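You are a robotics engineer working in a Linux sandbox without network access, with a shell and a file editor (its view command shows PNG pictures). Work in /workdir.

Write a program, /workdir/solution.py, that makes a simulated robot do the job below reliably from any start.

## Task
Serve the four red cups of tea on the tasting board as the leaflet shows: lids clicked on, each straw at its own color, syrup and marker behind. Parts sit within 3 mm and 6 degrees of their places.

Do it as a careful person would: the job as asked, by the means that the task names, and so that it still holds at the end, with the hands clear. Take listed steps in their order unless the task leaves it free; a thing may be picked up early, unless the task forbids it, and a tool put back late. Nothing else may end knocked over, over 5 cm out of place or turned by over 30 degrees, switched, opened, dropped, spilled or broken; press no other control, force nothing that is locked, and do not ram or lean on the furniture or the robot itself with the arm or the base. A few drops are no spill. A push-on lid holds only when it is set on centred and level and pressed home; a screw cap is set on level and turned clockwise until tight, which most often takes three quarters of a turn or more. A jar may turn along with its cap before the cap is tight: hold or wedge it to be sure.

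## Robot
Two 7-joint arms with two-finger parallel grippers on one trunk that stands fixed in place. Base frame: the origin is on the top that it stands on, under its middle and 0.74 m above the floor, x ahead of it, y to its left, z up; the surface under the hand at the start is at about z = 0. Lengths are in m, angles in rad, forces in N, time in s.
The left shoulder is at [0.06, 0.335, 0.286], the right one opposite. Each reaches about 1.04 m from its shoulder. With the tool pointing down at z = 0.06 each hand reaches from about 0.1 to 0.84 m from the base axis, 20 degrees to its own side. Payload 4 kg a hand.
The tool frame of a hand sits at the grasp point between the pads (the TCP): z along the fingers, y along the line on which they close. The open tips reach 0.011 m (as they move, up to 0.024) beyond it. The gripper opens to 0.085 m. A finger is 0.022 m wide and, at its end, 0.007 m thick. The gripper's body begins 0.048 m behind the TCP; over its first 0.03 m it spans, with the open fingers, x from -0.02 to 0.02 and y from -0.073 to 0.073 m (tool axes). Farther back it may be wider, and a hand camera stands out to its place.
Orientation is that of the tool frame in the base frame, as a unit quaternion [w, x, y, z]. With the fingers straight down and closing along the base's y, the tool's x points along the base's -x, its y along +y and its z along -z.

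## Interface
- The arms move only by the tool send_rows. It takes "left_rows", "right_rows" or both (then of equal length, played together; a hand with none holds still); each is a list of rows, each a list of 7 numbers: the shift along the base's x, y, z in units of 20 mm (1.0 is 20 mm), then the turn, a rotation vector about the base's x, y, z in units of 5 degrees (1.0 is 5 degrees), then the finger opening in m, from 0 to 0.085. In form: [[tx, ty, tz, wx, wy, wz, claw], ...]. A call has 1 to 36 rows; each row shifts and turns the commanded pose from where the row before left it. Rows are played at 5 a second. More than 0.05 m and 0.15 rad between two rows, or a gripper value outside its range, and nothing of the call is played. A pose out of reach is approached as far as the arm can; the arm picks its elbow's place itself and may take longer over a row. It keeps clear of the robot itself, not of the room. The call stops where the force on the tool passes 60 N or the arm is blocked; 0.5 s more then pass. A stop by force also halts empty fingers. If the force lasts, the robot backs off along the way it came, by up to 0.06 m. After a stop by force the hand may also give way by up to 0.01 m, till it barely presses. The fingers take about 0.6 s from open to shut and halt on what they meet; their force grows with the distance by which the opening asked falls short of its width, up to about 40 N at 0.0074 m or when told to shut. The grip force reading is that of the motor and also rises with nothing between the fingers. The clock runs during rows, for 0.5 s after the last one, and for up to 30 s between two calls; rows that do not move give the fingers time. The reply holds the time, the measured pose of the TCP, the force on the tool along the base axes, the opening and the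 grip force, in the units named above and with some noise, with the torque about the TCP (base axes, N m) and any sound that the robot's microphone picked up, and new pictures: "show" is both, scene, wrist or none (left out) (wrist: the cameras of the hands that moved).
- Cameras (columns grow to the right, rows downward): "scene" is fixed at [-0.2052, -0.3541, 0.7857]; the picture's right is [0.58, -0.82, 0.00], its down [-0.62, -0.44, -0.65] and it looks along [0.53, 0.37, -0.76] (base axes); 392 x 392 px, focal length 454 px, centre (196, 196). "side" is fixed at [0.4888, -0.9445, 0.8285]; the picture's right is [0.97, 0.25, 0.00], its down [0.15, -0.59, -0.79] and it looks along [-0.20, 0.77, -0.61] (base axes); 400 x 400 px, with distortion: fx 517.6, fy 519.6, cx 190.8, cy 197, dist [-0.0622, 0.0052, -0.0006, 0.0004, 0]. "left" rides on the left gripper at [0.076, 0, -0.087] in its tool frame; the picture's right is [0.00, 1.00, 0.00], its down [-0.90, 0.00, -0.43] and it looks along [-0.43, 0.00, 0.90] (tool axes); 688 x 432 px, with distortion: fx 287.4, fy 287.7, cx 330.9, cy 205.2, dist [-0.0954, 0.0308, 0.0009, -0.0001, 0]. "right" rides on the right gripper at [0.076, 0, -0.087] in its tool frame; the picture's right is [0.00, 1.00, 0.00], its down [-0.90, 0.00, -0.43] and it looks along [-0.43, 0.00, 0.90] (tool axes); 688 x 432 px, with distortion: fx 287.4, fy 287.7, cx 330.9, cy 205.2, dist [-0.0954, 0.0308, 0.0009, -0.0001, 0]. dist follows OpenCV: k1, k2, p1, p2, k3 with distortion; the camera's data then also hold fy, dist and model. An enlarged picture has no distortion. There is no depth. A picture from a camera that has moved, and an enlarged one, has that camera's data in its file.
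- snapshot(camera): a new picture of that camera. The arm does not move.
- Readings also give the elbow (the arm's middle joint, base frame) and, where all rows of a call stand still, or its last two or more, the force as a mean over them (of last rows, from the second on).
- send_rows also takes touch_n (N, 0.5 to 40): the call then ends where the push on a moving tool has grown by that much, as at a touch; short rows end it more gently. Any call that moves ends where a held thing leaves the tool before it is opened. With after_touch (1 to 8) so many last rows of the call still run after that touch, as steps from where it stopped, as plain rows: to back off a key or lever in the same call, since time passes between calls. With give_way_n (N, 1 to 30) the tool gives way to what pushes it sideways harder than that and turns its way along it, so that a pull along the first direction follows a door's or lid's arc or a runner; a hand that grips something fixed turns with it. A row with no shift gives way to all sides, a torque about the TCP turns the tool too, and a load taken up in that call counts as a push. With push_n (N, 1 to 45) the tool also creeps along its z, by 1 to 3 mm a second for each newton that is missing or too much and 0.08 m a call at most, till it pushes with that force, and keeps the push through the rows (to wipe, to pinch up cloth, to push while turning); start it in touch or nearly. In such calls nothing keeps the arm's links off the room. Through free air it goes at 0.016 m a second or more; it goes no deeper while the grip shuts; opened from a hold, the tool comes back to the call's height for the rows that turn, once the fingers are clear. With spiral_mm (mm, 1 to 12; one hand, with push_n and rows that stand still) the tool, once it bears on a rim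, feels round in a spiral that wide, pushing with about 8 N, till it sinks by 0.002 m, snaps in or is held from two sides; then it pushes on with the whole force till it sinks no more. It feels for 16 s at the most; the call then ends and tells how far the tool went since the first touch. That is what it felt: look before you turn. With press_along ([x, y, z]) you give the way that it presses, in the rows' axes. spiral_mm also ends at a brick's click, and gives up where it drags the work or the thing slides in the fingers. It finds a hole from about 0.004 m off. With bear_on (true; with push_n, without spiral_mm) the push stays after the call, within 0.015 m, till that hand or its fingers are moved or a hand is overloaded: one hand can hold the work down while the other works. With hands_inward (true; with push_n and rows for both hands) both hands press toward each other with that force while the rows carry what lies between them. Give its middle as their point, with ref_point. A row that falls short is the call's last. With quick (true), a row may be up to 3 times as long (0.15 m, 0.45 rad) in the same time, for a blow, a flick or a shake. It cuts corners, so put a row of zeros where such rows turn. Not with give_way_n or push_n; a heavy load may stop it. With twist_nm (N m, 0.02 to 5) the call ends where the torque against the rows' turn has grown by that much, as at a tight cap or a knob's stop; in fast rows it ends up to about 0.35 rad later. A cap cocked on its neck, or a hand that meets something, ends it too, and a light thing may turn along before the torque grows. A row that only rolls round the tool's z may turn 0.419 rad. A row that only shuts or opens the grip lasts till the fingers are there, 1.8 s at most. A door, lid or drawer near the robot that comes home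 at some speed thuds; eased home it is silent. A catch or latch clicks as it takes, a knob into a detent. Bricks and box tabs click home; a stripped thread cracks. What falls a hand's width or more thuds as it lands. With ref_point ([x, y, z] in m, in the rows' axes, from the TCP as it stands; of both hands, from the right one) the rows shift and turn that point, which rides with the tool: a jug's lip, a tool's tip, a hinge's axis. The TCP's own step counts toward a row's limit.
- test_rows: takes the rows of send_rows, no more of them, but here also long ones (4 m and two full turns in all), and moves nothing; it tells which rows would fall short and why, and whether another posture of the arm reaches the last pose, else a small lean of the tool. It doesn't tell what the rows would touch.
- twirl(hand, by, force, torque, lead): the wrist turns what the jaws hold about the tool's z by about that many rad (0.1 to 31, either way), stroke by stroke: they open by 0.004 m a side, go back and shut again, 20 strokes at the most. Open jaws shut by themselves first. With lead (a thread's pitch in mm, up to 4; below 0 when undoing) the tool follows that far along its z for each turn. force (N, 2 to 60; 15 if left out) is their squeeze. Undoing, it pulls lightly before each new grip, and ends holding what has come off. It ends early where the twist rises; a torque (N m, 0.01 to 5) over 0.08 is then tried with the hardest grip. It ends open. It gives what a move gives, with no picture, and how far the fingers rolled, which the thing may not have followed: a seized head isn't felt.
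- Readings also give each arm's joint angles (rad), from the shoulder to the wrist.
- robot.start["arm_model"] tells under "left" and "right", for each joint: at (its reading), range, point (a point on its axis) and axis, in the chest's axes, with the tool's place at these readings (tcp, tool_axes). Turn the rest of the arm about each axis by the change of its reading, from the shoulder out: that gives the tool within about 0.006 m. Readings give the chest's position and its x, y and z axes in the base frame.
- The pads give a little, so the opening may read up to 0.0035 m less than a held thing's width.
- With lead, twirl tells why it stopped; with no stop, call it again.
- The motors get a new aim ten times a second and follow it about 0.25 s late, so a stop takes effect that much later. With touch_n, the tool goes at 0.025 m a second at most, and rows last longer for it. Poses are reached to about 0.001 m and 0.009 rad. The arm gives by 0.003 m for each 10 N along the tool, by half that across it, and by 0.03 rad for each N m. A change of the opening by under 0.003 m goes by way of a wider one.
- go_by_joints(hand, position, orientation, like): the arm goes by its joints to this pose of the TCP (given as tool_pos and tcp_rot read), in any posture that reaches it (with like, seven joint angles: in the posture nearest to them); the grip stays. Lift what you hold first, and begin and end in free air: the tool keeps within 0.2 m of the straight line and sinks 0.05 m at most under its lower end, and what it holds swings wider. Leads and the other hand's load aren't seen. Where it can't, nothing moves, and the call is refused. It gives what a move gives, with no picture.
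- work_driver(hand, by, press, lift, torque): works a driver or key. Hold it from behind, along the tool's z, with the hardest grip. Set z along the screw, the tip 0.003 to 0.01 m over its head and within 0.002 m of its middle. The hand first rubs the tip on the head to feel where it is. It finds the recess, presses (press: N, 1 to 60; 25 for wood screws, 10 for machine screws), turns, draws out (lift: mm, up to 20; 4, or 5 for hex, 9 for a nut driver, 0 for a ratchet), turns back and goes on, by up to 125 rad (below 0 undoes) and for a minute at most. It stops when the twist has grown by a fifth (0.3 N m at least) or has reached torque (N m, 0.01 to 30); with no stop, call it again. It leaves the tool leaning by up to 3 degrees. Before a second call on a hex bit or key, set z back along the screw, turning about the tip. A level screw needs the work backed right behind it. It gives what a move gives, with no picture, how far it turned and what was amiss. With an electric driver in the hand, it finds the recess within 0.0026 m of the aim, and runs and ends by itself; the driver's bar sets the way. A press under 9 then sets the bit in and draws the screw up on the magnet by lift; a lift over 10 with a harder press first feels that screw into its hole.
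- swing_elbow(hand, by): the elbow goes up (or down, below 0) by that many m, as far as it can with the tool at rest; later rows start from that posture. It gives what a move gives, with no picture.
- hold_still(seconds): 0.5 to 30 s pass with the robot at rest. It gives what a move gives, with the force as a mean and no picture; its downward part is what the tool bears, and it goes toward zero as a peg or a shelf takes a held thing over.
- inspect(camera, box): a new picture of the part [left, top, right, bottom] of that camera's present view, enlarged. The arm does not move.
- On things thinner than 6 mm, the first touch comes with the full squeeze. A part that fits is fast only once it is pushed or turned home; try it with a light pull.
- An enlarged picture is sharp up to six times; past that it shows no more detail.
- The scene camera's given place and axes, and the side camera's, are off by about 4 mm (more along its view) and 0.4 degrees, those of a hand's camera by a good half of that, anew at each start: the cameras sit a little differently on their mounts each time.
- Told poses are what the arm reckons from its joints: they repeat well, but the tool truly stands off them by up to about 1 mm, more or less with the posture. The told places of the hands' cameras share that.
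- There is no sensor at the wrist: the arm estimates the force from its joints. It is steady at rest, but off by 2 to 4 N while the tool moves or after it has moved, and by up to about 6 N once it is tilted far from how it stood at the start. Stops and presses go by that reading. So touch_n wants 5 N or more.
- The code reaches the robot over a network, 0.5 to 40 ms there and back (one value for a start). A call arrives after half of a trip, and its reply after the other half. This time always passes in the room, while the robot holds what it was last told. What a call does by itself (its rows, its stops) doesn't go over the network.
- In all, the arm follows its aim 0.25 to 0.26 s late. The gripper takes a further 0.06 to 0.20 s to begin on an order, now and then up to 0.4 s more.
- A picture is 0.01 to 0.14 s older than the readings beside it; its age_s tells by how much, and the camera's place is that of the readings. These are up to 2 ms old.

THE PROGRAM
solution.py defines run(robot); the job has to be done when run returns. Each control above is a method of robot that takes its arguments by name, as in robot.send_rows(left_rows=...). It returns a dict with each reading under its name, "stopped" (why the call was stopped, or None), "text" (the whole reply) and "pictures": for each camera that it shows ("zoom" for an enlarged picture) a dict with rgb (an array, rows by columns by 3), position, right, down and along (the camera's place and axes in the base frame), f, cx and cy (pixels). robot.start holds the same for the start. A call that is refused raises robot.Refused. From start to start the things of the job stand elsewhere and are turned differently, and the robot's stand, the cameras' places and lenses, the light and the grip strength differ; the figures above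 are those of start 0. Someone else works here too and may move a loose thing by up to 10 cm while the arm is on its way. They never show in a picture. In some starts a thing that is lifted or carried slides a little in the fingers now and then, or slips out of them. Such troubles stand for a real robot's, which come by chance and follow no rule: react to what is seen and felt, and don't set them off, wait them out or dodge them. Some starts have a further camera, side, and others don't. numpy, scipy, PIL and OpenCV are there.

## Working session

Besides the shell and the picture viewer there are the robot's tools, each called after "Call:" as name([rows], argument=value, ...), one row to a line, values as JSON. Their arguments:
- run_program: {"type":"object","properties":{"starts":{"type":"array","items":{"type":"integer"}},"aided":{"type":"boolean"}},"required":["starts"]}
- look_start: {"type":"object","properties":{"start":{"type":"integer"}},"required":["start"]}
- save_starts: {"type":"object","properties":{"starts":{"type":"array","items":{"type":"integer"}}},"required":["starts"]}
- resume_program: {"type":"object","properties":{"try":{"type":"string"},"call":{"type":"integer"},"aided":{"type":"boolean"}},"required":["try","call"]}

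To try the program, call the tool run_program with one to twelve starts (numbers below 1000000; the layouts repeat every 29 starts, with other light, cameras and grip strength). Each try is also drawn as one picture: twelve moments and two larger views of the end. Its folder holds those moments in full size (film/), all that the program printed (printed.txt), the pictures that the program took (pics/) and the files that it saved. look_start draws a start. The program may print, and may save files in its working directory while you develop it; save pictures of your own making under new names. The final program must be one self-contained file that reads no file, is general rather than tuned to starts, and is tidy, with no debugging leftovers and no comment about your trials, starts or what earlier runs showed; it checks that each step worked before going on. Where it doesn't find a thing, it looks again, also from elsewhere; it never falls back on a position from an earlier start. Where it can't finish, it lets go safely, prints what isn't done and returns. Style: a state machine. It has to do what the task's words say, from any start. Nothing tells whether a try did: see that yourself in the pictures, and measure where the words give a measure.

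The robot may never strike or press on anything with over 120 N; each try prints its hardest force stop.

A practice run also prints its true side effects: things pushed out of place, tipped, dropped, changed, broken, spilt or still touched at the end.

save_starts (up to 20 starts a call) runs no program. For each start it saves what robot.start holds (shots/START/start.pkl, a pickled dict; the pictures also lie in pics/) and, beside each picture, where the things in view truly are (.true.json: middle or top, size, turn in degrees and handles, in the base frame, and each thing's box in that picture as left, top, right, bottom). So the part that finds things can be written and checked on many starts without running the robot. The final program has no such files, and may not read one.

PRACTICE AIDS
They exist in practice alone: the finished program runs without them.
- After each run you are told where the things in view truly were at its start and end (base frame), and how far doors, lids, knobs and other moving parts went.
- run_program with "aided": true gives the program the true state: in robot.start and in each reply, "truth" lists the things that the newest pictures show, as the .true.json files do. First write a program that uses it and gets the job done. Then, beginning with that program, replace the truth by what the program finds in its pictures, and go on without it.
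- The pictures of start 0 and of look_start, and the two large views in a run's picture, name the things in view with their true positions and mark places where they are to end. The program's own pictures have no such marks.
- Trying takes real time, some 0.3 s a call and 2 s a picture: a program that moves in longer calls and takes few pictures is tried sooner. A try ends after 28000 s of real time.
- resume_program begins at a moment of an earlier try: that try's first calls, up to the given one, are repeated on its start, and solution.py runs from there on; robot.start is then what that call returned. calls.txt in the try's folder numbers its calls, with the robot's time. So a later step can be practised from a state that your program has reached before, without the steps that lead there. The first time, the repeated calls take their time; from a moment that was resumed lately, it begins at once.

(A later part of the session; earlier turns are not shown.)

```bash
cd /workdir && cat src/g_scene.py
```

```text
# ---------------------------------------------------------------------------------------------
# What is known about the table
# ---------------------------------------------------------------------------------------------

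@dataclass(frozen=True, eq=False)
class Kind:
    """How a kind of part is found, gripped and seated.  Heights are those of its foot."""
    name: str
    shape: Shape
    likeness: Callable
    grip: Grip
    rest: float                 # where it waits
    tips: float                 # the fingertips above its foot when it is gripped
    entry: float                # above the foot of its target as the two meet
    home: float                 # above the foot of its target when it is seated
    marks: Callable = None      # the rest is for a part that has fallen over
    lying_grip: Grip = None
    lying_heights: tuple = ()   # where along its axis it may be picked up
    lying_depths: tuple = ()    # how far below the axis the fingertips may go

    def hold(self, pitch):
        """The part in tool coordinates, gripped upright by a hand with this pitch."""
        return self.lying_hold(pitch, 0.0, self.tips, 0.0)

    def lying_hold(self, pitch, lean, height, depth):
        """The same with the part leaning by this much toward the hand's yaw."""
        up, axes = Pose(UP, 0.0, pitch).axes[2], Pose(UP, 0.0, pitch - lean).axes.T
        off_centre = np.clip(PAD_HALF_WIDTH * math.sin(pitch), -0.005, 0.005)
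        corner_drop = (PAD_HALF_WIDTH - abs(off_centre)) * abs(math.sin(pitch))
        gripped = (-off_centre, 0, tip_reach(self.grip.width)) + (depth - corner_drop) * up
        return Body(self.shape, gripped - height * axes[:, 2], axes)


CUPS = Kind("cup", CUP, cup_likeness, Grip(0.062, 0.047, 0.044),
            rest=CUP_IN_RACK, tips=0.032, entry=0.0, home=-0.0125)
LIDS = Kind("lid", LID, lid_likeness, Grip(0.066, 0.054, 0.047),
            rest=0.0, tips=0.002, entry=0.047, home=0.042,
            marks=lid_marks, lying_grip=Grip(0.063, 0.054, 0.047),
            lying_heights=(0.0045,), lying_depths=(0.006, 0.003))
STRAWS = Kind("straw", STRAW, straw_likeness, Grip(0.018, 0.006, 0.001),
              rest=STICK_IN_HOLDER, tips=0.0705, entry=0.013, home=-0.038,
              marks=straw_marks, lying_grip=Grip(0.012, 0.006, 0.001),
              lying_heights=tuple(np.linspace(0.004, 0.091, 11)), lying_depths=(0.003,))
SYRUP = Kind("syrup bottle", BOTTLE, bottle_likeness, Grip(0.042, 0.028, 0.021),
             rest=0.0, tips=0.04, entry=0.0, home=-0.018,
             marks=bottle_marks, lying_grip=Grip(0.037, 0.028, 0.021),
             lying_heights=(0.01, 0.02), lying_depths=(0.009, 0.005))
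MARKERS = Kind("marker", MARKER, marker_likeness, Grip(0.035, 0.0216, 0.015),
               rest=STICK_IN_HOLDER, tips=0.08, entry=0.0, home=-0.022,
               marks=marker_marks, lying_grip=Grip(0.014, 0.008, 0.002),
               lying_heights=tuple(np.linspace(0.008, 0.062, 7)), lying_depths=(0.006, 0.003))
LEAFLET_ORDER = (CUPS, LIDS, STRAWS, SYRUP, MARKERS)


@dataclass(eq=False)
class Part:
    """A loose part.  It fits the seats with the same label."""
    kind: Kind
    body: Body
    label: object = None
    setbacks: collections.Counter = field(default_factory=collections.Counter)

    @property
    def fallen(self):
        return self.body.lean > 0.09

    @property
    def block(self):
        points = self.body.surface()
        return Block(self.body.middle, points[:, 2].max(),
                     np.linalg.norm((points - self.body.middle)[:, :2], axis=1).max())


@dataclass(eq=False)
class Seat:
    """A place for a part: in a hole of the board, or on the part in the seat below."""
    name: str
    kind: Kind
    label: object = None
    hole: Body = None
    below: "Seat" = None
    part: Part = None


class Clutter:
    """Other people's things: places that look coloured from every side."""
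    top = 0.16

    def __init__(self, views, known):
        cells = PLAN[::3, ::3].astype(float)
        filled = np.ones(cells.shape[:2], bool)
        for block in known:
            filled &= block.distance(cells.reshape(-1, 3)).reshape(filled.shape) > 0.015
        points = [np.array([[0.0, 0.0, -1.0]])]
        for z in np.arange(0.012, self.top, 0.015):
            seen = plain = 0
            for view in views:
                pixels = view.lens.project(cells + z * UP)
                shown = sample(view.clear, pixels) > 0.99
                seen, plain = seen + shown, plain + shown * (sample(view.hsv[..., 1], pixels) < 0.27)
            filled &= (seen > 1) & (plain < 0.2 * seen)
            points.append(cells[ndimage.binary_opening(filled)] + z * UP)
        self.tree = spatial.cKDTree(np.concatenate(points))

    def distance(self, points):
        return self.tree.query(points, distance_upper_bound=0.05)[0] - 0.005

    def could_touch(self, point, reach):
        return self.tree.query(point)[0] < reach + 0.1


@dataclass
class Leaflets:
    """The room that the leaflets may take up; they lean back from a line along the rack."""
    front: np.ndarray
    back: np.ndarray
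    top = 0.27

    def ahead(self, points):
        return (self.front - points) @ self.back + 0.7 * points[:, 2]

    def behind(self, body):
        """They can't be where this body stands."""
        depth = np.max(-self.ahead(body.surface())) + 0.004
        return replace(self, front=self.front + max(depth, 0) * self.back)

    def distance(self, points):
        return np.maximum(np.maximum(0.82 * self.ahead(points), points[:, 2] - self.top), 0)

    def could_touch(self, point, reach):
        return self.distance(point[None])[0] < reach


def row_block(bodies, top, half_size):
    """The stand of a row of parts."""
    feet = np.array([body.foot for body in bodies])
    along = np.linalg.svd(feet - feet.mean(0))[2][0]
    return Block(feet.mean(0), top, 0.0, half_size, math.remainder(bearing(along) + math.pi / 2, math.pi))


class Scene:
    """The board, the parts and what stands round them."""

    def __init__(self):
        self.board = self.leaflets = self.clutter = None
        self.stands, self.parts, self.seats = [], [], []

    def blocks(self, *without):
        blocks = [*self.stands, *(part.block for part in self.parts if part not in without)]
        if self.board is not None:
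            blocks.append(Block(self.board.carry(np.array([0.026, 0.0, 0.0])), BOARD_TOP, 0.0,
                                (0.07, 0.155), bearing(self.board.axes[:, 0])))
        return blocks

    def obstacles(self, *without):
        if self.clutter is None:
            return [replace(TABLE, top=0.14)]
        leaflets = self.leaflets
        for part in without:
            leaflets = leaflets.behind(part.body)
        return [*self.blocks(*without), self.clutter, leaflets]

    def blockers(self, *without):
        """Whatever may hide an edge from a camera."""
        return [*self.blocks(*self.parts), *(p.body for p in self.parts if p not in without)]

    def target(self, seat):
        """What the seat's part goes onto or into."""
        if seat.below:
            return seat.below.part.body
        return seat.hole.carried(self.board.foot, self.board.axes)

    def free_parts(self, kind):
        seated = [seat.part for seat in self.seats]
        return [part for part in self.parts if part.kind is kind and part not in seated]

    def riders(self, board):
        """Where the seated parts would be with the board at this place."""
        return {seat.part: seat.part.body.relative_to(self.board.foot, self.board.axes)
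                .carried(board.foot, board.axes) for seat in self.seats if seat.part}

    def fit_board(self, guess, views, held):
        return fit(guess, views, freedoms((0.002, 0.002, 0.0007), (0, 0, 0.012)),
                   blockers=[*self.riders(guess).values(), *([held] if held else [])])

    def track_board(self, views, held=None):
        """Find the board, first where it was.  What is on it moves along.  False if not seen."""
        for guess in itertools.chain([self.board] if self.board else [], self.board_guesses(views)):
            seen = self.fit_board(guess, views, held)
            if seen.support > 0.5:
                board = replace(seen.body, foot=at_height(seen.body.foot, BOARD_TOP))
                for part, body in self.riders(board).items():
                    part.body = body
                self.board = board
                return True
        return False

    @staticmethod
    def board_guesses(views):
        """The likeliest places for a row of four rings."""
        scores = combined(ring_likeness, views, BOARD_TOP)[..., 0]
        spots, rings = np.c_[RING_SPOTS, np.zeros(4)], peaks(scores, 10, 0.1)
        guesses = [Body(BOARD, at_height(ring - axes @ spot, BOARD_TOP), axes)
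                   for axes in turned(np.outer(np.arange(-0.9, 0.9, 0.02), UP))
                   for ring in rings for spot in spots]
        yield from sorted(guesses, key=lambda guess: -np.sqrt(ndimage.map_coordinates(
            scores, ((guess.carry(spots) - PLAN[0, 0]) / CELL)[:, :2].T, order=1).clip(0)).sum())[:2]

    def calibrate(self, arm, views):
        """Find how the camera sits on the hand from views of the board."""
        edges = []
        for view in views:
            seen = fit(self.board, [view], freedoms((0.003, 0.003, 0.002), (0.004, 0.004, 0.01)))
            if seen.support > 0.7:
                edges.append(Edges(seen.body, view))
                edges[-1].snap(0.0006)
        if len(edges) < 2:
            return False
        scales = np.r_[0.0015, 0.0015, 0.002, [0.004] * 3, 0.005, 0.005, 0.0004, 0.001, 0.001, 0.02,
                       [0.00025] * 3 * len(edges)]

        def misses(parameters):
            fix, twist, slack = np.split(parameters * scales, [6, 12])
            return np.concatenate([
                e.misses(self.board.moved(twist + np.r_[shift, 0, 0, 0], self.board.foot),
                         e.view.told_lens.corrected(fix))
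                for e, shift in zip(edges, slack.reshape(-1, 3))])

        parameters = solve(misses, np.zeros(len(scales)))
        arm.camera_fix = (parameters * scales)[:6]
        return np.abs(parameters[12:]).max() < 5

    def sight(self, part, views, leeway, hidden=()):
        """Fit a part near where it is thought to be, in the nearest three of the views."""
        body, blockers = part.body, [*self.blockers(part), *hidden]
        views = sorted((view for view in views if view.shows(body.middle[None]).all() or len(views) < 4),
                       key=lambda view: np.linalg.norm(view.lens.origin - body.middle))[:3]
        tilt = freedoms((0, 0, 0), (0.02, 0.02, 0) if part.fallen else (0, 0, 0), body.axes)
        return fit(body, views, np.r_[freedoms((leeway, leeway, 0.0007)), tilt], body.middle, blockers)

    def standing(self, kind, views, count, z, near=None):
        """Parts of a kind that stand upright at this height, the clearest first."""
        scores = combined(kind.likeness, views, z, kind.shape.height)
        if near is not None:
            scores[np.linalg.norm(PLAN - at_height(near, 0.0), axis=2) > 0.26] = 0
        known, found = [part.body.foot for part in self.parts if part.kind is kind], []
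        for channel, label in enumerate(HUES if kind is STRAWS else [None]):
            layer, fits = scores[..., channel], []
            spots = [spot for spot in peaks(layer, count + 8, 0.1)
                     if all(apart(spot, foot) > 0.02 for foot in known)]
            for spot in spots[:count + 3]:
                part = Part(kind, Body(kind.shape, at_height(spot, z)), label)
                holder = [Block(spot, z + 0.021, 0.02)] if z == STICK_IN_HOLDER else []
                part.body, support = self.sight(part, views, 0.004, holder)
                if (support > 0.33 and layer[cell_of(spot)] > 0.4 * layer.max()
                        and (kind is not SYRUP or bottle_paint(views, part.body) > 0.3)):
                    fits.append((support + layer[cell_of(spot)], part))
            found += [part for _, part in sorted(fits, key=lambda pair: -pair[0])[:count]]
        return found

    def lying(self, part, views, centre, reach):
        """The likeliest bodies of a lost part that may lie in any way near the centre."""
        if not part.kind.marks:
            return []
        sweep = Sweep(part.kind.shape, views, [
            part.kind.marks(view, view.pixels_per_metre(centre) / 1000, part.label) for view in views])
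        return sweep.best(sweep.seeds(centre, reach, self.blocks()), 6)

    def best_fits(self, part, bodies, views):
        """Bodies for a lost part, fitted freely, the clearest first; one for each place."""
        places, fits = [p.body.middle for p in self.parts if p.kind is part.kind], []
        for seen in sorted((fit(body, views, freedoms((0.001, 0.001, 0.002), (0.03, 0.03, 0), body.axes),
                                body.middle, self.blockers()) for body in bodies),
                           key=lambda seen: -seen.support):
            if all(np.linalg.norm(seen.body.middle - place) > 0.015 for place in places):
                places.append(seen.body.middle)
                fits.append(seen)
        return fits

    def guesses(self, part, views, centre):
        """Where a lost part seems to stand or lie."""
        bodies = self.lying(part, views, centre, 0.2)
        for z in {part.kind.rest, 0.0, 0.035} if part.kind is not STRAWS else ():
            bodies += [new.body for new in self.standing(part.kind, views, 2, z, centre)]
        return [seen.body for seen in self.best_fits(part, bodies, views)[:3] if seen.support > 0.3]

    def confirm(self, part, guess, views):
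        """Take a lost part back into stock if close views show it near the guess."""
        bodies = [guess, *self.lying(part, views, guess.middle, 0.05)]
        fits = self.best_fits(part, bodies + [body.flipped() for body in bodies], views)
        if not fits or fits[0].support < 0.45:
            return False
        part.body = fits[0].body
        if part.kind is STRAWS and part.body.lean > math.pi / 2:
            part.body = part.body.flipped()
        if not part.fallen:
            part.body = Body(part.kind.shape, part.body.middle - part.kind.shape.height / 2 * UP)
        self.parts.append(part)
        return True

    def take_stock(self, views):
        """Find all parts and their surroundings.  Returns the kinds of which some are missing."""
        self.parts = []
        found = {kind: self.standing(kind, views, count, kind.rest)
                 for kind, count in ((CUPS, 4), (LIDS, 4), (SYRUP, 1), (MARKERS, 1))}
        found[STRAWS] = [part for marker in found[MARKERS]
                         for part in self.standing(STRAWS, views, 1, STRAWS.rest, marker.body.foot)]
        missing = [kind for kind in LEAFLET_ORDER
                   if len(found[kind]) < (1 if kind in (SYRUP, MARKERS) else 4)]
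        self.parts = [part for kind in LEAFLET_ORDER for part in found[kind]]
        if CUPS in missing or STRAWS in missing:
            return missing
        for index, cup in enumerate(sorted(found[CUPS], key=lambda part: -part.body.foot[1])):
            cup.label = index
        rack = row_block([part.body for part in found[CUPS]], 0.038, (0.044, 0.16))
        holder = row_block([part.body for part in found[STRAWS] + found[MARKERS]], 0.028, (0.023, 0.09))
        self.stands = [rack, holder]
        self.leaflets = Leaflets(rack.centre + 0.045 * level(rack.yaw), level(rack.yaw))
        self.clutter = Clutter(views, self.blocks())
        self.lay_out_seats(views)
        return missing

    def lay_out_seats(self, views):
        def hole(shape, spot):
            return Body(shape, np.array([*spot, 0.0]))

        self.seats = [Seat("the syrup bottle", SYRUP, hole=hole(BIG_HOLE, BIG_HOLE_SPOT)),
                      Seat("the marker", MARKERS, hole=hole(SMALL_HOLE, SMALL_HOLE_SPOT))]
        for index, spot in enumerate(RING_SPOTS):
            paint = np.array([(*spot, 0.0) + 0.024 * level(angle) for angle in np.arange(0, 6.2, 0.3)])
            colour = colour_of(views, self.board.carry(paint))
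            cup = Seat(f"the cup at {colour}", CUPS, index, hole=hole(RING, spot))
            lid = Seat(f"the lid at {colour}", LIDS, below=cup)
            self.seats += [cup, lid, Seat(f"the {colour} straw", STRAWS, colour, below=lid)]
```

```bash
cd /workdir && cat src/h_planner.py
```

```text
# ---------------------------------------------------------------------------------------------
# Choosing hands, poses and routes
# ---------------------------------------------------------------------------------------------

PITCHES = (0.0, 0.15, 0.3, 0.42, 0.52)
YAWS = np.arange(24) * math.tau / 24
LOOK_AHEAD = 0.055
MEETING_POINT = np.array([0.38, 0.0, 0.36])


def slant(hold):
    """The pitch of the hand at which a held part stands upright."""
    return math.atan2(hold.axes[0, 2], -hold.axes[2, 2])


def lies_across(hold):
    """Whether a part is held so that it can't be seated without a new grip."""
    return abs(slant(hold)) > 1.1


def gripped_height(hold):
    """How far up its axis a held part passes the fingertips."""
    return ((0, 0, 0.02) - hold.foot) @ hold.axes[:, 2]


def lean_toward(body, yaw):
    return math.atan2(body.axes[:, 2] @ level(yaw), body.axes[2, 2])


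def gripping_yaws(body):
    """The yaws at which the fingers close square to the body's axis."""
    return bearing(body.axes[:, 2]) + YAWS[::12] if math.sin(body.lean) > 0.25 else YAWS


def pose_holding(hold, foot, yaw):
    """The pose in which a held part stands upright with its foot at this point."""
    pose = Pose(np.zeros(3), yaw, slant(hold))
    return pose.moved(foot - pose.carry(hold.foot))


def pose_gripping(hold, body, yaw):
    """The pose, at about this yaw, in which the hand has the body in this hold."""
    yaw = max(gripping_yaws(body), key=lambda other: math.cos(other - yaw))
    pose = Pose(np.zeros(3), yaw, math.remainder(slant(hold) + lean_toward(body, yaw), math.tau))
    height = gripped_height(hold)
    return pose.moved(body.at(height) - pose.carry(hold.at(height)))


def frame_gripping(hold, body):
    """The one frame in which the hand has the body exactly in this hold."""
    axes = body.axes @ hold.axes.T
    return Frame(body.foot - axes @ hold.foot, axes)


def clearance(points, obstacles):
    middle = points.mean(0)
    reach = np.linalg.norm(points - middle, axis=1).max() + 0.03
    return min([0.03] + [obstacle.distance(points).min() for obstacle in obstacles
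                         if obstacle.could_touch(middle, reach)])


def crowding(gap):
    """The cost of passing something by this gap."""
    return math.inf if gap < 0.0015 else (max(0.02 - gap, 0) / 0.008) ** 2


class Plan(NamedTuple):
    cost: float
    arm: Arm
    part: Part
    seat: Seat
    hold: Body
    grip: Grip
    yaw: float


class Planner:
    """Keeps the hands off the things on the table, the mast and each other."""

    def __init__(self, scene, arms):
        self.scene, self.arms = scene, arms

    def other(self, arm):
        return self.arms[1 - self.arms.index(arm)]

    def robot_gap(self, arm, pose, hand, other_pose):
        """The gap of a hand and its forearm to the mast, both arms' stands and the other arm."""
        other = self.other(arm)
        elbow, wrist, _ = arm.posture(pose)
        other_elbow, other_wrist, _ = other.posture(other_pose)
        links = np.concatenate([np.linspace(elbow, wrist, 7), np.linspace(wrist, hand.mean(0), 4)])
        rods = [MAST, *POST, (other.shoulder, other_elbow, 0.07), (other_elbow, other_wrist, 0.07),
                (other_wrist, other_pose.pos, 0.1),
                *((at_height(a.shoulder, 0.0), a.shoulder, 0.053) for a in self.arms)]
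        return min(min(distance_to_rod(hand, *rod).min(),
                       distance_to_rod(links, *rod).min() - LINK_RADIUS) for rod in rods)

    def site_cost(self, arm, pose, grip, obstacles, ahead=0.0):
        """The cost of working in this pose, and of looking from above it."""
        above = pose.moved(0.09 * UP + ahead * level(pose.yaw))
        cost = arm.posture(pose)[2] + 0.5 * arm.posture(above)[2]
        if cost < math.inf:
            hand = pose.carry(grip.points)
            floor = hand[:, 2].min() + 0.002
            cost += crowding(clearance(hand, [o for o in (*obstacles, TABLE) if o.top > floor]))
        if cost < math.inf:
            cost += max(crowding(self.robot_gap(arm, p, p.carry(grip.points[::3]),
                                                self.other(arm).rest) - 0.003) for p in (pose, above))
        return cost

    def pick_yaws(self, arm, part, hold, grip):
        """Costs and yaws for taking a part, the best first."""
        obstacles, ranked = self.scene.obstacles(part), []
        others = [p.body for p in self.scene.parts
                  if p is not part and apart(p.body.foot, part.body.foot) < 0.1]
        axis = np.linspace(part.body.at(0.03), part.body.at(part.kind.shape.height), 6)
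        for yaw in gripping_yaws(part.body):
            pose = pose_gripping(hold, part.body, yaw)
            hidden = sum(body.hides(axis, pose.carry(CAMERA_AT)).mean() for body in others)
            ranked.append((self.site_cost(arm, pose, grip, obstacles) + 2 * hidden, yaw))
        return sorted(ranked)

    def place_yaws(self, arm, seat, hold, part):
        """Costs and yaws for seating a held part, the best first."""
        stack = [part, *(s.part for s in (seat.below, seat.below and seat.below.below) if s)]
        obstacles = self.scene.obstacles(*stack)
        foot = self.scene.target(seat).foot + seat.kind.home * UP
        return sorted((self.site_cost(arm, pose_holding(hold, foot, yaw), seat.kind.grip, obstacles,
                                      LOOK_AHEAD), yaw) for yaw in YAWS)

    def direct_plans(self, arm, seats, parts):
        """Ways to take a part by its top; one that can't be seated so is set down on the way."""
        kind = seats[0].kind
        for pitch in PITCHES:
            hold = kind.hold(pitch)
            places = [min(self.place_yaws(arm, seat, hold, parts[0])[0][0], 30) for seat in seats]
            for part in parts:
                pick, yaw = self.pick_yaws(arm, part, hold, kind.grip)[0]
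                for seat, place in zip(seats, places):
                    yield Plan(pick + place + 2.5 * pitch, arm, part, seat, hold, kind.grip, yaw)

    def rescue_plans(self, arm, seats, part):
        """Ways to take a part as it lies, in order to pass it to the other hand."""
        kind, obstacles = part.kind, self.scene.obstacles(part)
        for yaw, pitch, height, depth in itertools.product(
                gripping_yaws(part.body), (-0.25, 0.0, 0.25, 0.45), kind.lying_heights, kind.lying_depths):
            hold = kind.lying_hold(pitch, lean_toward(part.body, yaw), height, depth)
            if lies_across(hold):
                cost = (self.site_cost(arm, pose_gripping(hold, part.body, yaw), kind.lying_grip, obstacles)
                        + 6 + 4 * abs(pitch) + 20 * abs(height - kind.shape.height / 2) - 300 * depth)
                yield from (Plan(cost, arm, part, seat, hold, kind.lying_grip, yaw) for seat in seats)

    def next_plan(self, seats, parts, active):
        """The cheapest move out of the cheapest way to fill the seats."""
        options = {}
        for arm in self.arms:
            for plan in itertools.chain(self.direct_plans(arm, seats, parts), *(
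                    self.rescue_plans(arm, seats, part) for part in parts if part.fallen)):
                part, seat = plan.part, plan.seat
                cost = (plan.cost + 0.4 * (arm is not active) + 2 * part.setbacks[arm]
                        + apart(part.body.foot, self.scene.target(seat).foot))
                best = options[part, seat].cost if (part, seat) in options else math.inf
                if part.label == seat.label and cost < best:
                    options[part, seat] = plan._replace(cost=cost)
        ways = [[options[pair] for pair in zip(some_parts, some_seats) if pair in options]
                for some_parts in itertools.permutations(parts, min(len(parts), len(seats)))
                for some_seats in itertools.combinations(seats, len(some_parts))]
        way = min(ways, key=lambda plans: sum(plan.cost - 1000 for plan in plans))
        return min(way, key=lambda plan: (not plan.part.fallen, plan.cost), default=None)

    @staticmethod
    def offer(arm, hold):
        """The pose in which a hand holds out a part with its top toward the other hand."""
        angle = slant(hold)
        return Pose(MEETING_POINT, arm.sign * math.copysign(math.pi / 2, angle), angle / 2)

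    def taking_holds(self, plan, offered):
        """Holds in which the other hand can take the offered part and seat it, the best first."""
        giver, taker, kind = plan.arm, self.other(plan.arm), plan.part.kind
        hand = spatial.cKDTree(giver.pos + hand_points(plan.grip.width) @ giver.axes.T)
        ranked = []
        for pitch in PITCHES:
            upright = kind.hold(pitch)
            place = min(self.place_yaws(taker, plan.seat, upright, plan.part)[0][0], 30)
            for spin in YAWS[::6]:
                hold = replace(upright, axes=upright.axes @ turned(spin * UP))
                frame = frame_gripping(hold, offered)
                gap = hand.query(frame.pos + kind.grip.points @ frame.axes.T)[0].min()
                ranked.append((place + 2.5 * pitch + crowding(gap) - 0.3 * frame.axes[2, 0], hold))
        return [hold for cost, hold in sorted(ranked, key=lambda pair: pair[0]) if cost < math.inf]

    def free_spots(self, hold, near, obstacles):
        """Places on the table with room for a held part and a hand, the nearest first."""
        cells = PLAN[::10, ::10].reshape(-1, 3).astype(float)
        room = np.min([obstacle.distance(cells + 0.01 * UP) for obstacle in obstacles], 0)
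        cells = cells[(room > 0.044) & (cells[:, 0] > 0.1) & (np.abs(cells[:, 1]) < 0.4)]
        return sorted(cells, key=lambda cell: apart(cell, near))

    def raised_clear(self, pose, points, obstacles, gap):
        """The pose, raised till these points of the tool have the gap to everything."""
        while clearance(pose.carry(points), obstacles) < gap and pose.pos[2] < 0.4:
            pose = pose.moved(0.005 * UP)
        return pose

    def route(self, arm, goal, points, obstacles):
        """Legs that go up, across and down, no higher than the points of the tool need."""
        start, other_pose = arm.pose, self.other(arm).pose
        for z in np.arange(min(start.pos[2], goal.pos[2]), 0.47, 0.025):
            ends = start.lifted_to(min(z + 0.1, max(z, goal.pos[2]))), goal.lifted_to(z)
            sweep = arm.sweep(*ends)
            poses = arm.steps(sweep, 0.8)[1:-1]
            in_reach = [arm.posture(pose)[2] < math.inf for pose in poses]
            if in_reach == sorted(in_reach) and all(
                    clearance(pose.carry(points), obstacles) > 0.017
                    and self.robot_gap(arm, pose, pose.carry(points[::3]), other_pose) > 0.003
                    for pose in poses):
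                legs = [arm.line(start, ends[0]), sweep, arm.line(ends[1], goal)]
                if arm.would_pass(legs):
                    return legs
        return None

    def vantages(self, arm, point, height, yaw):
        """Poses from which the camera sees the point from about this height and yaw, best first."""
        ranked = []
        offsets = [np.zeros(3)] + [distance * level(angle) for distance in (0.06, 0.13, 0.21, 0.3)
                                   for angle in YAWS[::3]]
        for swing, pitch in itertools.product((0, 0.3, -0.3, 0.6, -0.6, 1.0, -1.0), (0.0, 0.15, 0.3)):
            turn = Pose(np.zeros(3), yaw + swing, pitch)
            sight = turn.axes @ (-0.3, 0.0, 0.954)
            for offset in offsets:
                eye = at_height(point + offset, height)
                pose = turn.moved(eye - turn.carry(CAMERA_AT))
                cost = (abs(swing) + 0.5 * pitch + 3 * np.linalg.norm(offset)
                        + 8 * np.sum((unit(point - eye) - sight) ** 2))
                ranked.append((cost + 3 * arm.posture(pose)[2], pose))
        other_pose, hand = self.other(arm).pose, hand_points(FULLY_OPEN)[::3]
        obstacles = self.scene.obstacles()
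        return (pose for cost, pose in sorted(ranked, key=lambda pair: pair[0])
                if cost < math.inf and clearance(pose.carry(hand), obstacles) > 0.025
                and self.robot_gap(arm, pose, pose.carry(hand), other_pose) > 0.03)
```

```bash
cd /workdir && cat src/k_job.py; cat src/z_debug.py src/y_drop.py
```

```text
# ---------------------------------------------------------------------------------------------
# The state machine
# ---------------------------------------------------------------------------------------------

class State(enum.Enum):
    SURVEY = enum.auto()
    CHOOSE = enum.auto()
    APPROACH = enum.auto()
    SEARCH = enum.auto()
    GRASP = enum.auto()
    CARRY = enum.auto()
    AIM = enum.auto()
    INSERT = enum.auto()
    RELEASE = enum.auto()
    RECOVER = enum.auto()
    REVIEW = enum.auto()
    FINISH = enum.auto()
    DONE = enum.auto()


class Job:
    """Each state is a method of the same name that returns the next state."""

    def __init__(self, robot):
        self.robot = robot
        self.arms = [Arm(robot, "right"), Arm(robot, "left")]
        self.arm = None
        self.scene = Scene()
        self.planner = Planner(self.scene, self.arms)
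        self.plan = self.hold = self.place_yaw = None
        self.setbacks = self.misses = 0

    def run(self):
        state = State.SURVEY
        for step in itertools.count():
            if state is State.DONE:
                return
            if step > 190:
                state = State.FINISH
            try:
                state = getattr(self, state.name.lower())()
            except (Setback, self.robot.Refused) as setback:
                print(f"{state.name.lower()}: {setback}")
                self.setbacks += 1
                if state is State.FINISH:
                    return
                state = State.RECOVER if self.setbacks < 5 else State.FINISH

    # ----- moving and looking -----

    @property
    def held(self):
        """The held part in the base frame."""
        return self.hold and self.hold.carried(self.arm.pos, self.arm.axes)

    def tool_points(self):
        points = hand_points(self.arm.opening if self.hold is None else self.plan.part.kind.width)
        return points if self.hold is None else np.concatenate([points, self.hold.surface()])

    def obstacles(self):
        return self.scene.obstacles(*([self.plan.part] if self.hold else []))

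    def follow_route(self, goals):
        """Go to the first of the goals that a route leads to, and return it."""
        for goal in goals:
            legs = self.planner.route(self.arm, goal, self.tool_points(), self.obstacles())
            if legs:
                self.arm.go(legs, 0.6 if self.hold else 1.0)
                return goal
        return None

    def travel(self, goals):
        """The same, with a second try from a better posture."""
        goals = list(itertools.islice(goals, 6))
        reached = self.follow_route(goals)
        if not reached:
            if self.hold:
                self.arm.read(self.robot.swing_elbow(hand=self.arm.side, by=0.3))
            else:
                self.park(self.arm)
            reached = self.follow_route(goals)
        if not reached:
            raise Setback(f"the {self.arm.side} arm has no way there")
        return reached

    def park(self, arm):
        """Take an empty hand to its side."""
        self.arm = arm
        there = np.linalg.norm(arm.pos - arm.rest.pos) < 0.02 or self.follow_route([arm.rest])
        if not there or abs(arm.joints[2]) > 0.6:
            arm.unwind()

    def use(self, arm):
        """Work with this arm from now on; the other one waits at its side."""
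        self.park(self.planner.other(arm))
        self.arm = arm
        if arm.wound_up:
            self.park(arm)

    def view_from(self, point, height, yaw):
        if not self.hold:
            self.arm.opening = FULLY_OPEN
        self.travel(self.planner.vantages(self.arm, point, height, yaw))
        return self.arm.look()

    def arm_for(self, point):
        return min(self.arms, key=lambda arm: abs(apart(point, arm.shoulder) - 0.4)
                   + 0.12 * (arm is not self.arm))

    def find_board(self):
        """Look for the board from above till it shows; returns the views."""
        views = []
        spots = [np.array([0.28, y, 0.0]) for y in (-0.15, 0.1, -0.4)]
        for spot in ([self.scene.board.foot] if self.scene.board else []) + spots:
            views.append(self.view_from(spot, 0.45, 0.0))
            if self.scene.track_board(views[-1:], self.held):
                return views
        raise Setback("the board is nowhere to be seen")

    # ----- states -----

    def survey(self):
        """Calibrate both cameras on the board and find every part."""
        views = []
        for arm in self.arms:
            self.use(arm)
            if self.scene.board is None:
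                views += self.find_board()
            rings, side = self.scene.board.foot, np.array([0.0, arm.sign, 0.0])
            views.append(self.view_from(rings + 0.2 * side + (0.08, 0, 0), 0.44, 0.0))
            close = [self.view_from(rings + shift * side + (ahead, 0, 0), 0.31, arm.sign * yaw)
                     for ahead, shift, yaw in ((0.06, 0.05, 0.0), (0.0, 0.02, 1.57), (-0.03, 0.07, 3.0))]
            if not (self.scene.calibrate(arm, close) and self.scene.track_board(close)):
                self.scene.board = None
                raise Setback("the views of the board don't agree")
            views += close
        more = [(rings + (ahead, aside, 0), yaw) for yaw in (0.0, 1.57)
                for ahead, aside in ((0.17, -0.2), (-0.05, -0.3), (-0.05, 0.25), (0.17, 0.1))]
        while missing := self.scene.take_stock(views):
            if not more:
                print("not found:", ", ".join(kind.name for kind in missing))
                break
            spot, yaw = more.pop(0)
            self.use(self.arm_for(spot))
            views.append(self.view_from(spot, 0.33, self.arm.sign * yaw))
        return State.CHOOSE

    def choose(self):
        """Take up the first step of the leaflet that is not done."""
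        for kind in LEAFLET_ORDER:
            seats = [seat for seat in self.scene.seats if seat.kind is kind and not seat.part
                     and (not seat.below or seat.below.part)]
            parts = [part for part in self.scene.free_parts(kind) if part.setbacks < 8]
            self.plan = seats and parts and self.planner.next_plan(seats, parts, self.arm)
            if self.plan:
                self.use(self.plan.arm)
                return State.APPROACH
        return State.REVIEW

    def grasp_pose(self):
        return pose_holding(self.plan.hold, self.plan.part.body.foot, self.plan.yaw)

    def see_part(self, views, leeway):
        """Refit the planned part.  False if it isn't there."""
        part = self.plan.part
        seen = self.scene.sight(part.kind, part.body, views, leeway, [part])
        if seen.support > 0.35:
            part.body = seen.body
        return seen.support > 0.35

    def approach(self):
        """Hover over the part and look at it."""
        part, arm = self.plan.part, self.arm
        arm.opening = part.kind.opening
        hovers = {}
        for cost, yaw in self.planner.pick_yaws(arm, part, self.plan.hold)[:6]:
            pose = pose_holding(self.plan.hold, part.body.foot, yaw)
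            if cost < math.inf:
                pose = pose.moved((part.kind.shape.height - part.kind.tips + 0.025) * UP)
                hovers[self.planner.raised_clear(pose, self.tool_points(), self.obstacles(), 0.02)] = yaw
        self.plan = self.plan._replace(yaw=hovers[self.travel(hovers)])
        self.views = [arm.look(part.body, 0.016)]
        return State.GRASP if self.see_part(self.views, 0.004) else State.SEARCH

    def search(self):
        """Look for a part that isn't where it was, from more and more sides."""
        part, views = self.plan.part, []
        others = [p for p in self.scene.parts if p is not part and p.kind is part.kind]
        self.rise()
        for turn in (0.0, 1.5, 3.0):
            views.append(self.view_from(part.body.foot, 0.3, self.plan.yaw + self.arm.sign * turn))
            self.scene.track_board(views[-1:])
            found = [new for new in self.scene.candidates(part.kind, views, 4, part.body.foot)
                     if (new.label == part.label or part.kind is CUPS)
                     and all(apart(new.body.foot, p.body.foot) > 0.02 for p in others)]
            if found:
                part.body = min(found, key=lambda new: apart(new.body.foot, part.body.foot)).body
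                part.setbacks += 1
                return State.CHOOSE
        part.setbacks += 4
        raise Setback(f"a {part.kind.name} is lost")

    def grasp(self):
        """Go down round the part, look once more, grip it and lift it."""
        part, kind, arm = self.plan.part, self.plan.part.kind, self.arm
        goal = self.grasp_pose()
        arm.settle(goal.lifted_to(arm.pos[2]), tolerance=0.0008)
        if arm.lower(arm.pos[2] - goal.pos[2] - 0.001):
            raise Setback(f"the fingers met something on their way round the {kind.name}")
        self.views.append(arm.look(part.body))
        if not (self.see_part(self.views[-1:], 0.001) and self.see_part(self.views, 0.001)):
            return State.SEARCH
        arm.settle(self.grasp_pose(), tolerance=0.0006)
        arm.grip(kind.squeeze)
        if abs(arm.width - kind.width) > 0.003:
            raise Setback(f"the fingers closed to {arm.width} m on the {kind.name}")
        hold = part.body.relative_to(arm.pos, arm.axes)
        self.hold = Body(PINCHED_CUP if kind is CUPS else kind.shape,
                         hold.foot - (0, hold.at(kind.tips)[1], 0), hold.axes)
        self.misses = 0
        arm.shift(0.035 * UP, 0.008)
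        return State.CARRY

    def check_grip(self):
        kind = self.plan.part.kind
        if self.arm.width < (kind.width + kind.squeeze) / 2:
            raise Setback(f"the {kind.name} has left the fingers")

    def carry(self):
        """Bring the part to where the camera sees both it and its place."""
        seat, stands = self.plan.seat, {}
        foot = self.scene.target(seat).foot + (seat.kind.entry + 0.025) * UP
        for cost, yaw in self.planner.place_yaws(self.arm, seat, self.hold, self.plan.part)[:6]:
            if cost < math.inf:
                pose = pose_holding(self.hold, foot, yaw)
                for _ in range(4):
                    pose = self.planner.raised_clear(pose, self.tool_points(), self.obstacles(), 0.02)
                    pose = pose.moved(LOOK_AHEAD / 4 * level(yaw))
                stands[self.planner.raised_clear(pose, self.tool_points(), self.obstacles(), 0.02)] = yaw
        self.place_yaw = stands[self.travel(stands)]
        self.check_grip()
        return State.AIM

    def see_held(self):
        """Measure how the part sits in the fingers."""
        arm, held = self.arm, self.held
        view = arm.look(held, 0.012)
        pivot = held.at(self.plan.part.kind.tips + 0.008)
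        kept, slid = (fit(held, [view], freedoms(shift, turn, arm.axes), pivot) for shift, turn in (
            ((0.0004, 0.0004, 0.0004), (0.004, 0.004, 0)), ((0.002, 0.0004, 0.004), (0.004, 0.08, 0))))
        seen = slid if slid.support > kept.support + 0.04 else kept
        if seen.support < 0.3:
            raise Setback(f"the {self.plan.part.kind.name} can't be made out in the fingers")
        self.hold = seen.body.relative_to(arm.pos, arm.axes)

    def aim(self):
        """Measure the part in the fingers and its place, with one camera from one pose."""
        seat, scene, arm = self.plan.seat, self.scene, self.arm
        self.see_held()
        if abs(pose_holding(self.hold, arm.pos, 0.0).pitch - arm.pose.pitch) > 0.1:
            return State.CARRY
        target = scene.target(seat)
        stack = [seat.below.part] if seat.below else []
        seen = fit(target, [arm.look(target)], freedoms((0.002, 0.002, 0.0007)),
                   blockers=[*scene.blockers(self.plan.part, *stack), self.held])
        if seen.support < 0.35:
            self.find_board()
            raise Setback(f"the place for {seat.name} was not where it had been")
        self.goal = seen.body.foot
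        return State.INSERT

    def insert(self):
        """Line the part up, lower it till it touches, and press a lid home."""
        seat, kind, arm = self.plan.seat, self.plan.seat.kind, self.arm
        over = pose_holding(self.hold, self.goal + (kind.entry + 0.006) * UP, self.place_yaw)
        arm.go([arm.line(arm.pose, over.lifted_to(arm.pos[2]))], 0.5)
        if arm.lower(arm.pos[2] - over.pos[2]):
            raise Setback(f"{seat.name} met something on its way down")
        arm.settle(over, self.hold.foot)
        arm.lower(self.held.foot[2] - self.goal[2] - kind.home + 0.005, 0.003)
        self.check_grip()
        short = self.held.foot[2] - self.goal[2] - kind.home
        if short > 0.003 + (kind.entry - kind.home) / 4:
            raise Setback(f"{seat.name} stopped {short:.4f} m short")
        if kind is LIDS and not self.press_home():
            raise Setback(f"{seat.name} did not click")
        return State.RELEASE

    def press_home(self):
        """Press a little harder each time till the lid is heard to click."""
        for _ in range(12):
            clicked = "snap" in self.arm.report
            if self.arm.force[2] > (12 if clicked else 26):
                return clicked
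            self.arm.send(self.arm.straight(-0.001 * UP, 0.001))
            if clicked:
                return True
        return False

    def rise(self):
        """Go straight up till the hand, and what it holds, is clear of everything."""
        pose = self.arm.pose
        clear = self.planner.raised_clear(pose, self.tool_points(), self.obstacles(), 0.02)
        self.arm.shift(max(clear.pos[2] - pose.pos[2], 0.02) * UP)

    def release(self):
        """Let go, draw back and see how the part sits."""
        seat, part, arm = self.plan.seat, self.plan.part, self.arm
        part.body = Body(part.kind.shape, self.goal + part.kind.home * UP)
        arm.shift(max(arm.force[2] - 3, 0) / 3300 * UP)
        arm.grip(part.kind.opening)
        self.hold, seat.part = None, part
        self.rise()
        seen = fit(part.body, [arm.look(part.body)], freedoms((0.0015, 0.0015, 0.001), (0.03, 0.03, 0)),
                   blockers=self.scene.blockers(part))
        if seen.support > 0.35:
            part.body = seen.body
        return State.CHOOSE

    def recover(self):
        """Get clear after a setback, then try again with or without the part in hand."""
        if not self.scene.seats:
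            return State.SURVEY
        if not self.plan:
            return State.CHOOSE
        part, kind = self.plan.part, self.plan.part.kind
        if self.hold and self.arm.width > (kind.width + kind.squeeze) / 2:
            self.misses += 1
            self.rise()
            return State.CARRY if self.misses < 4 else State.FINISH
        if self.hold:
            part.body = Body(kind.shape, at_height(self.held.foot, kind.rest))
        self.hold = None
        self.arm.grip(kind.opening)
        return State.SEARCH

    def review(self):
        return State.FINISH

    def finish(self):
        """Take the hands away and say what is not done."""
        for seat in self.scene.seats:
            if not seat.part:
                print(f"not done: {seat.name}")
        self.rise()
        self.park(self.arm)
        return State.DONE


def run(robot):
    Job(robot).run()


# ---- debug ----
import pickle, time, traceback
_log = open('log.txt', 'w'); _G = {'truth': {}, 'n': 0, 'clock': 0, 'job': None, 'views': [], 'state': ''}
def L(*a): _print(f"{_G['clock']:6.1f}", *a, file=_log, flush=True)
def _mm(v): return np.round(np.asarray(v, float) * 1000, 1).tolist()
_print = print
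def print(*a): _print(*a); L('!!', *a)
class _Robot:
    def __init__(s, r): s.r = r; s.start = r.start; s.Refused = r.Refused; s.note(r.start)
    def note(s, rep):
        _G['clock'] = rep.get('clock', _G['clock'])
        if rep.get('truth'): _G['truth'] = rep['truth']
    def __getattr__(s, name):
        def call(**k):
            _G['n'] += 1
            if _G['n'] > 1000: raise RuntimeError('call cap')
            rep = getattr(s.r, name)(**k); s.note(rep)
            if name == 'test_rows':
                if 'fall short' in rep['text'] and _G.get('lt') != _G['clock']: _G['lt'] = _G['clock']; L('   test:', rep['text'][:200].replace('\n', ' | '))
                return rep
            extra = [l for l in rep['text'].split('\n') if not l.startswith(('clock', 'left', 'right', 'chest'))]
            a = _G['job'].arm if _G['job'] else None
            if name == 'send_rows' and a is not None:
                sd = a.side; rows = k[sd + '_rows']
                L(f"   #{_G['n']} {sd[0]} {len(rows)}r", _mm(rep[sd + '_tool_pos']), 'F', rep[sd + '_contact_force'], 'w', rep[sd + '_width'], rep[sd + '_grip_force'], 'el', round(rep[sd + '_elbow'][2], 2), np.round(rep[sd + '_joint angles'], 2).tolist() if len(rows) > 9 else '', {x: k[x] for x in k if 'rows' not in x} or '', ' | '.join(extra).replace('the force on the tool changed by as much as was asked', 'TOUCH').replace("; the commanded pose now lies on the row's line as far along as the tool got", '')[:200])
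            elif name in ('swing_elbow', 'go_by_joints'):
                sd = k['hand']; L(f"   #{_G['n']} {name}", k.get('by', ''), _mm(rep[sd + '_tool_pos']), 'el', rep[sd + '_elbow'], np.round(rep[sd + '_joint angles'], 2).tolist(), ' | '.join(extra)[:200])
            return rep
        return call
def _near(body):
    name = {CUP: 'sample cup', PINCHED_CUP: 'sample cup', LID: 'cup lid', STRAW: 'straw', BOTTLE: 'bottle', MARKER: 'marker', BOARD: 'board'}.get(body.shape)
    c = body.at(body.shape.height / 2)
    ts = [t for t in _G['truth'] or [] if name and name in t['name']]
    if not ts: return ''
    t = min(ts, key=lambda t: np.linalg.norm(t['centre'] - c))
    return f"true {_mm(t['centre'])} tilt {t['tilt']} err {_mm(c - t['centre'])}"
_names = {CUP: 'cup', PINCHED_CUP: 'pcup', LID: 'lid', STRAW: 'straw', BOTTLE: 'bottle', MARKER: 'marker', BOARD: 'board', RING: 'ring', BIG_HOLE: 'big', SMALL_HOLE: 'small'}
_fit = fit
def fit(body, views, freedom, pivot=None, blockers=()):
    r = _fit(body, views, freedom, pivot, blockers)
    if _G['state'] not in ('survey',):
        L('   fit', _names[body.shape], [v.n for v in views], round(float(r.support), 2), _mm(r.body.foot), 'd', _mm(r.body.foot - body.foot), 'lean', np.round(np.degrees(r.body.axes[:2, 2]), 1).tolist(), _near(r.body))
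        _G['fits'].append((_G['state'], _names[body.shape], [v.n for v in views], r.body.foot, r.body.axes, r.support, body.foot, body.axes))
    return r
_G['fits'] = []
_vinit = View.__init__
def _vi(self, picture, arm):
    _vinit(self, picture, arm); self.n = len(_G['views'])
    p = {k: v for k, v in picture.items() if k != 'rgb'}
    _G['views'].append(dict(pic=p, png=cv2.imencode('.png', picture['rgb'])[1], side=arm.side, pos=arm.pos, axes=arm.axes, width=arm.width, truth=_G['truth'], state=_G['state'], call=_G['n']))
View.__init__ = _vi
def _wrap(name):
    f = getattr(Job, name)
    def g(self):
        _G['state'] = name; p = self.plan; _G[name] = _G.get(name, 0) + 1
        L(name.upper(), *([p.seat.name, p.arm.side, 'cost', round(p.cost, 1), 'yaw', round(p.yaw, 2), 'pitch', round(pose_holding(p.hold, UP, 0).pitch, 2), _mm(p.part.body.foot)] if name == 'approach' else []))
        r = f(self)
        if name == 'survey':
            for a in self.arms: L('   fix', a.side, _mm(a.camera_fix), a.colour_gains.round(2))
            for q in self.scene.parts: L('   part', q.kind.name, q.label, _mm(q.body.foot))
        return r
    setattr(Job, name, g)
for _s in State:
    if _s is not State.DONE: _wrap(_s.name.lower())
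def run(robot):
    robot = _Robot(robot); job = _G['job'] = Job(robot); t = time.process_time()
    try: job.run()
    except Exception: L(traceback.format_exc()); _print(traceback.format_exc()[-600:])
    _print(_verdict(robot, job))
    _print('calls', _G['n'], 'views', len(_G['views']), 'clock', _G['clock'], 'cpu', round(time.process_time() - t), 'setbacks', job.setbacks)
    pickle.dump(dict(views=_G['views'], fits=_G['fits'], fix={a.side: a.camera_fix for a in job.arms}, gains={a.side: a.colour_gains for a in job.arms}), open('dump.pkl', 'wb'))

def _verdict(robot, job):
    return 'searches %d' % _G.get('search', 0)


# ---- practice only: let go of parts in mid-carry and record how they land ----
_rng = np.random.default_rng(int(time.time() * 1000) % 2 ** 31)
_get = _Robot.__getattr__
def _ga(s, name):
    call = _get(s, name)
    if name != 'send_rows': return call
    def g(**k):
        job = _G['job']
        if _G['state'] in ('carry',) and job.hold and _G.get('want') and _G['want'](job):
            key = job.arm.side + '_rows'; rows = k[key]; i = int(_rng.integers(1, len(rows)))
            claw = rows[0][6]; kind = job.plan.part.kind
            rows = [list(r) for r in rows[:i + 3]]
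            for r in rows[i:]: r[6] = min(kind.width + 0.006, 0.085)
            call(**{key: rows})
            rep = dict(call(**{key: [[0, 0, 0, 0, 0, 0, claw]]}))
            rep['stopped'] = 'the held thing left the tool'; _G['drops'] = _G.get('drops', 0) + 1
            _G['dropped'] = _G.get('dropped', []) + [job.plan.part]
            L('   DROP', kind.name, i, len(k[key]))
            return rep
        return call(**k)
    return g
_Robot.__getattr__ = _ga
```

```bash
cd /workdir && cat ed.py rl.sh lg.sh dv.py off.py cases.py t9.py; ls runs | tail -30
```

```text
def sub(path, old, new):
    path='/workdir/src/'+path
    s=open(path).read(); assert s.count(old)==1, (path, old[:70], s.count(old)); open(path,'w').write(s.replace(old,new))
def between(path, a, b, new):
    path='/workdir/src/'+path
    s=open(path).read(); assert s.count(a)==1, (path,a,s.count(a)); i=s.index(a); j=s.index(b,i+len(a)) if b else len(s)
    open(path,'w').write(s[:i]+new+s[j:])
#!/bin/bash
# rl.sh RUN from to : part of a run's log
sed -n "${2:-1},${3:-80}p" /workdir/runs/$1/log.txt | tr -d ',' | sed 's/  */ /g; s/the force on the tool changed by as much as was asked/TOUCH/' | cut -c1-${4:-200}
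#!/bin/bash
# lg.sh RUN pattern before after [max] [width]
grep -n -m${5:-1} -B${3:-5} -A${4:-5} -E "$2" /workdir/runs/$1/log.txt | tr -d ',' | sed -E 's/  */ /g; s/ el [0-9.]+ (\[[^]]*\])?//; s/stopped in row ([0-9]+) \([a-z]+ hand\):/row\1/; s/; the commanded pose.*//; s/\{.touch_n.: 6\}/T/' | cut -c1-${6:-170}
# dv.py RUN cols scale view[:fitindex]... : pictures of a run with the fitted outlines
from off import *
import sys
D=Dump(sys.argv[1]); ims=[]
for a in sys.argv[4:]:
    n,*k=a.split(':'); v=D.view(int(n)); b=D.bodies(int(n))
    ims.append(draw(v,[] if k==['x'] else [b[int(k[0])]] if k else b[-1:],mask=False))
sheet(ims,'a.png',int(sys.argv[2]),float(sys.argv[3]),sys.argv[4:])
import pickle, numpy as np, cv2, types
import sol
from sol import *
from sheet import sheet
def fake(fix=None,gains=None):
    return types.SimpleNamespace(camera_fix=np.zeros(6) if fix is None else fix, colour_gains=np.ones(3) if gains is None else gains)
def mkview(pic,arm,pos,axes,width):
    arm.pos,arm.axes,arm.width=np.array(pos),axes,width
    return View(pic,arm)
def old(run,name,arm,side='left'):
    d=pickle.load(open(f'runs/{run}/{name}.pkl','rb')); r=d[2]; w,x,y,z=r[side+'_tcp_rot']
    return mkview(d[0],arm,r[side+'_tool_pos'],Rotation.from_quat([x,y,z,w]).as_matrix(),r[side+'_width']),d[1]
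def draw(view,bodies,blockers=(),up=1,crop=None,mask=True):
    im=view.rgb.copy()
    if mask: im[...,1]=np.where(view.clear>0,im[...,1],im[...,1]*0.7+50)
    im=cv2.resize(im.astype(np.uint8),None,fx=up,fy=up,interpolation=cv2.INTER_CUBIC)
    allp=[]
    for b in bodies:
        e=Edges(b,view,blockers)
        for p in e.pixels: cv2.circle(im,tuple(np.round(((p+0.5)*up-0.5)*16).astype(int).tolist()),14,(255,0,255),-1,cv2.LINE_AA,4)
        allp.append(view.lens.project(b.at(b.shape.height/2)))
    if crop:
        c=(np.mean(allp,0)*up).astype(int); im=cv2.getRectSubPix(im,(crop,crop),(float(c[0]),float(c[1])))
    return im
def mm(v): return np.round(np.asarray(v)*1000,2)
SH={'cup':CUP,'pcup':PINCHED_CUP,'lid':LID,'straw':STRAW,'bottle':BOTTLE,'marker':MARKER,'board':BOARD,'ring':RING,'big':BIG_HOLE,'small':SMALL_HOLE}
class Dump:
    def __init__(s,run):
        s.d=pickle.load(open(f'runs/{run}/dump.pkl','rb')); s.arms={k:fake(s.d['fix'][k],s.d['gains'][k]) for k in s.d['fix']}
        s.fits=s.d['fits']
    def view(s,n):
        x=s.d['views'][n]; p=dict(x['pic'],rgb=cv2.imdecode(x['png'],1))
        v=mkview(p,s.arms[x['side']],x['pos'],x['axes'],x['width']); v.truth=x['truth']; v.state=x['state']; v.n=n; v.side=x['side']; return v
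    def bodies(s,n): return [Body(SH[f[1]],f[3],f[4]) for f in s.fits if n in f[2]]
from off import *
import glob, os
KIND={k.name:k for k in LEAFLET_ORDER}
def all_cases(pat='02[23]_*'):
    for d in sorted(glob.glob('runs/'+pat)):
        if not os.path.exists(d+'/cases.pkl'): continue
        run=d[5:]; D=Dump(run)
        for i,c in enumerate(pickle.load(open(d+'/cases.pkl','rb'))):
            c['run']=run; c['D']=D; c['id']=run[:3]+'s'+run[9:]+'.'+str(i); yield c
if __name__=='__main__':
    ims=[];names=[]
    for c in all_cases():
        t=c['truth']
        if t and t['tilt']==0 and t['foot_top_z'][0]<0.002: continue
        if c['kind']=='cup': continue
        p=np.array(t['centre']) if t and t['tilt'] else c['at']
        vs=[c['D'].view(n) for n in c['views']]
        v=min(vs,key=lambda v:apart(v.lens.origin,p)+(0 if v.shows(p[None])[0] else 1))
        px=v.lens.project(p)
        ims.append(cv2.getRectSubPix(v.rgb.astype(np.uint8),(170,170),(float(px[0]),float(px[1])))); names.append(c['id'])
    sheet(ims,'a.png',7,1.15,names)
from cases import *
import sys, time
MARKS={LIDS:lid_marks,STRAWS:straw_marks,SYRUP:bottle_marks,MARKERS:marker_marks}
def scene_of(c):
    sc=pickle.loads(c['scene']); S=Scene(); S.board=Body(BOARD,*sc['board']); S.stands=[Block(**b) for b in sc['stands'][:2]]
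    S.parts=[Part(KIND[k],Body(KIND[k].shape,f,a),l) for k,l,f,a in sc['parts']]
    return S
def find(c):
    kind=KIND[c['kind']]; S=scene_of(c); vs=[c['D'].view(n) for n in c['views']]
    sw=Sweep(kind.shape,vs,[MARKS[kind](v,c['label']) for v in vs])
    ticks=np.arange(-0.2,0.2,0.003)
    pts=np.stack(np.meshgrid(ticks,ticks,np.arange(0.003,0.13,0.004)),-1).reshape(-1,3)+at_height(c['at'],0)
    seeds=[]
    for ch in np.array_split(pts,len(pts)//30000+1):
        ch=ch[np.all([b.distance(ch)>0 for b in S.blocks()],0)]
        seeds.append(sw.seeds(ch,500))
    seeds=sw.seeds(np.concatenate(seeds),500)
    fits=[fit(b,vs,freedoms((0.001,0.001,0.002),(0.03,0.03,0),b.axes),b.at(kind.shape.height/2),S.blockers()) for b in sw.best(seeds,5)]
    return vs,seeds,fits,S
if __name__=='__main__':
    ims=[];names=[]
    for c in all_cases():
        if c['kind']=='cup' or not any(a in c['kind']+c['id'] for a in sys.argv[1:]): continue
        t0=time.process_time(); vs,seeds,fits,S=find(c); t=c['truth']
        b=max(fits,key=lambda f:f.support).body; mid=b.at(b.shape.height/2)
        print(c['id'],c['kind'][:6],'%.0fs'%(time.process_time()-t0),[round(float(f.support),2) for f in fits],'err',np.round(mm(mid-t['centre'])) if t else None,'lean',round(math.degrees(b.lean)),t and t['tilt'])
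        v=min(vs,key=lambda v:apart(v.lens.origin,mid)+(0 if v.shows(mid[None])[0] else 1))
        ims.append(draw(v,[b],S.blockers(),up=1.5,crop=190,mask=False)); names.append(c['id'])
    sheet(ims,'a.png',7,1,names)
017_start1
017_start2
018_start1
019_start2
020_start1
020_start10
020_start2
020_start4
020_start6
020_start7
020_start8
020_start9
021_start10
021_start11
021_start12
021_start13
021_start14
021_start15
021_start16
021_start17
021_start18
021_start19
022_start20
022_start21
022_start23
022_start24
023_start22
023_start25
023_start26
023_start27
```

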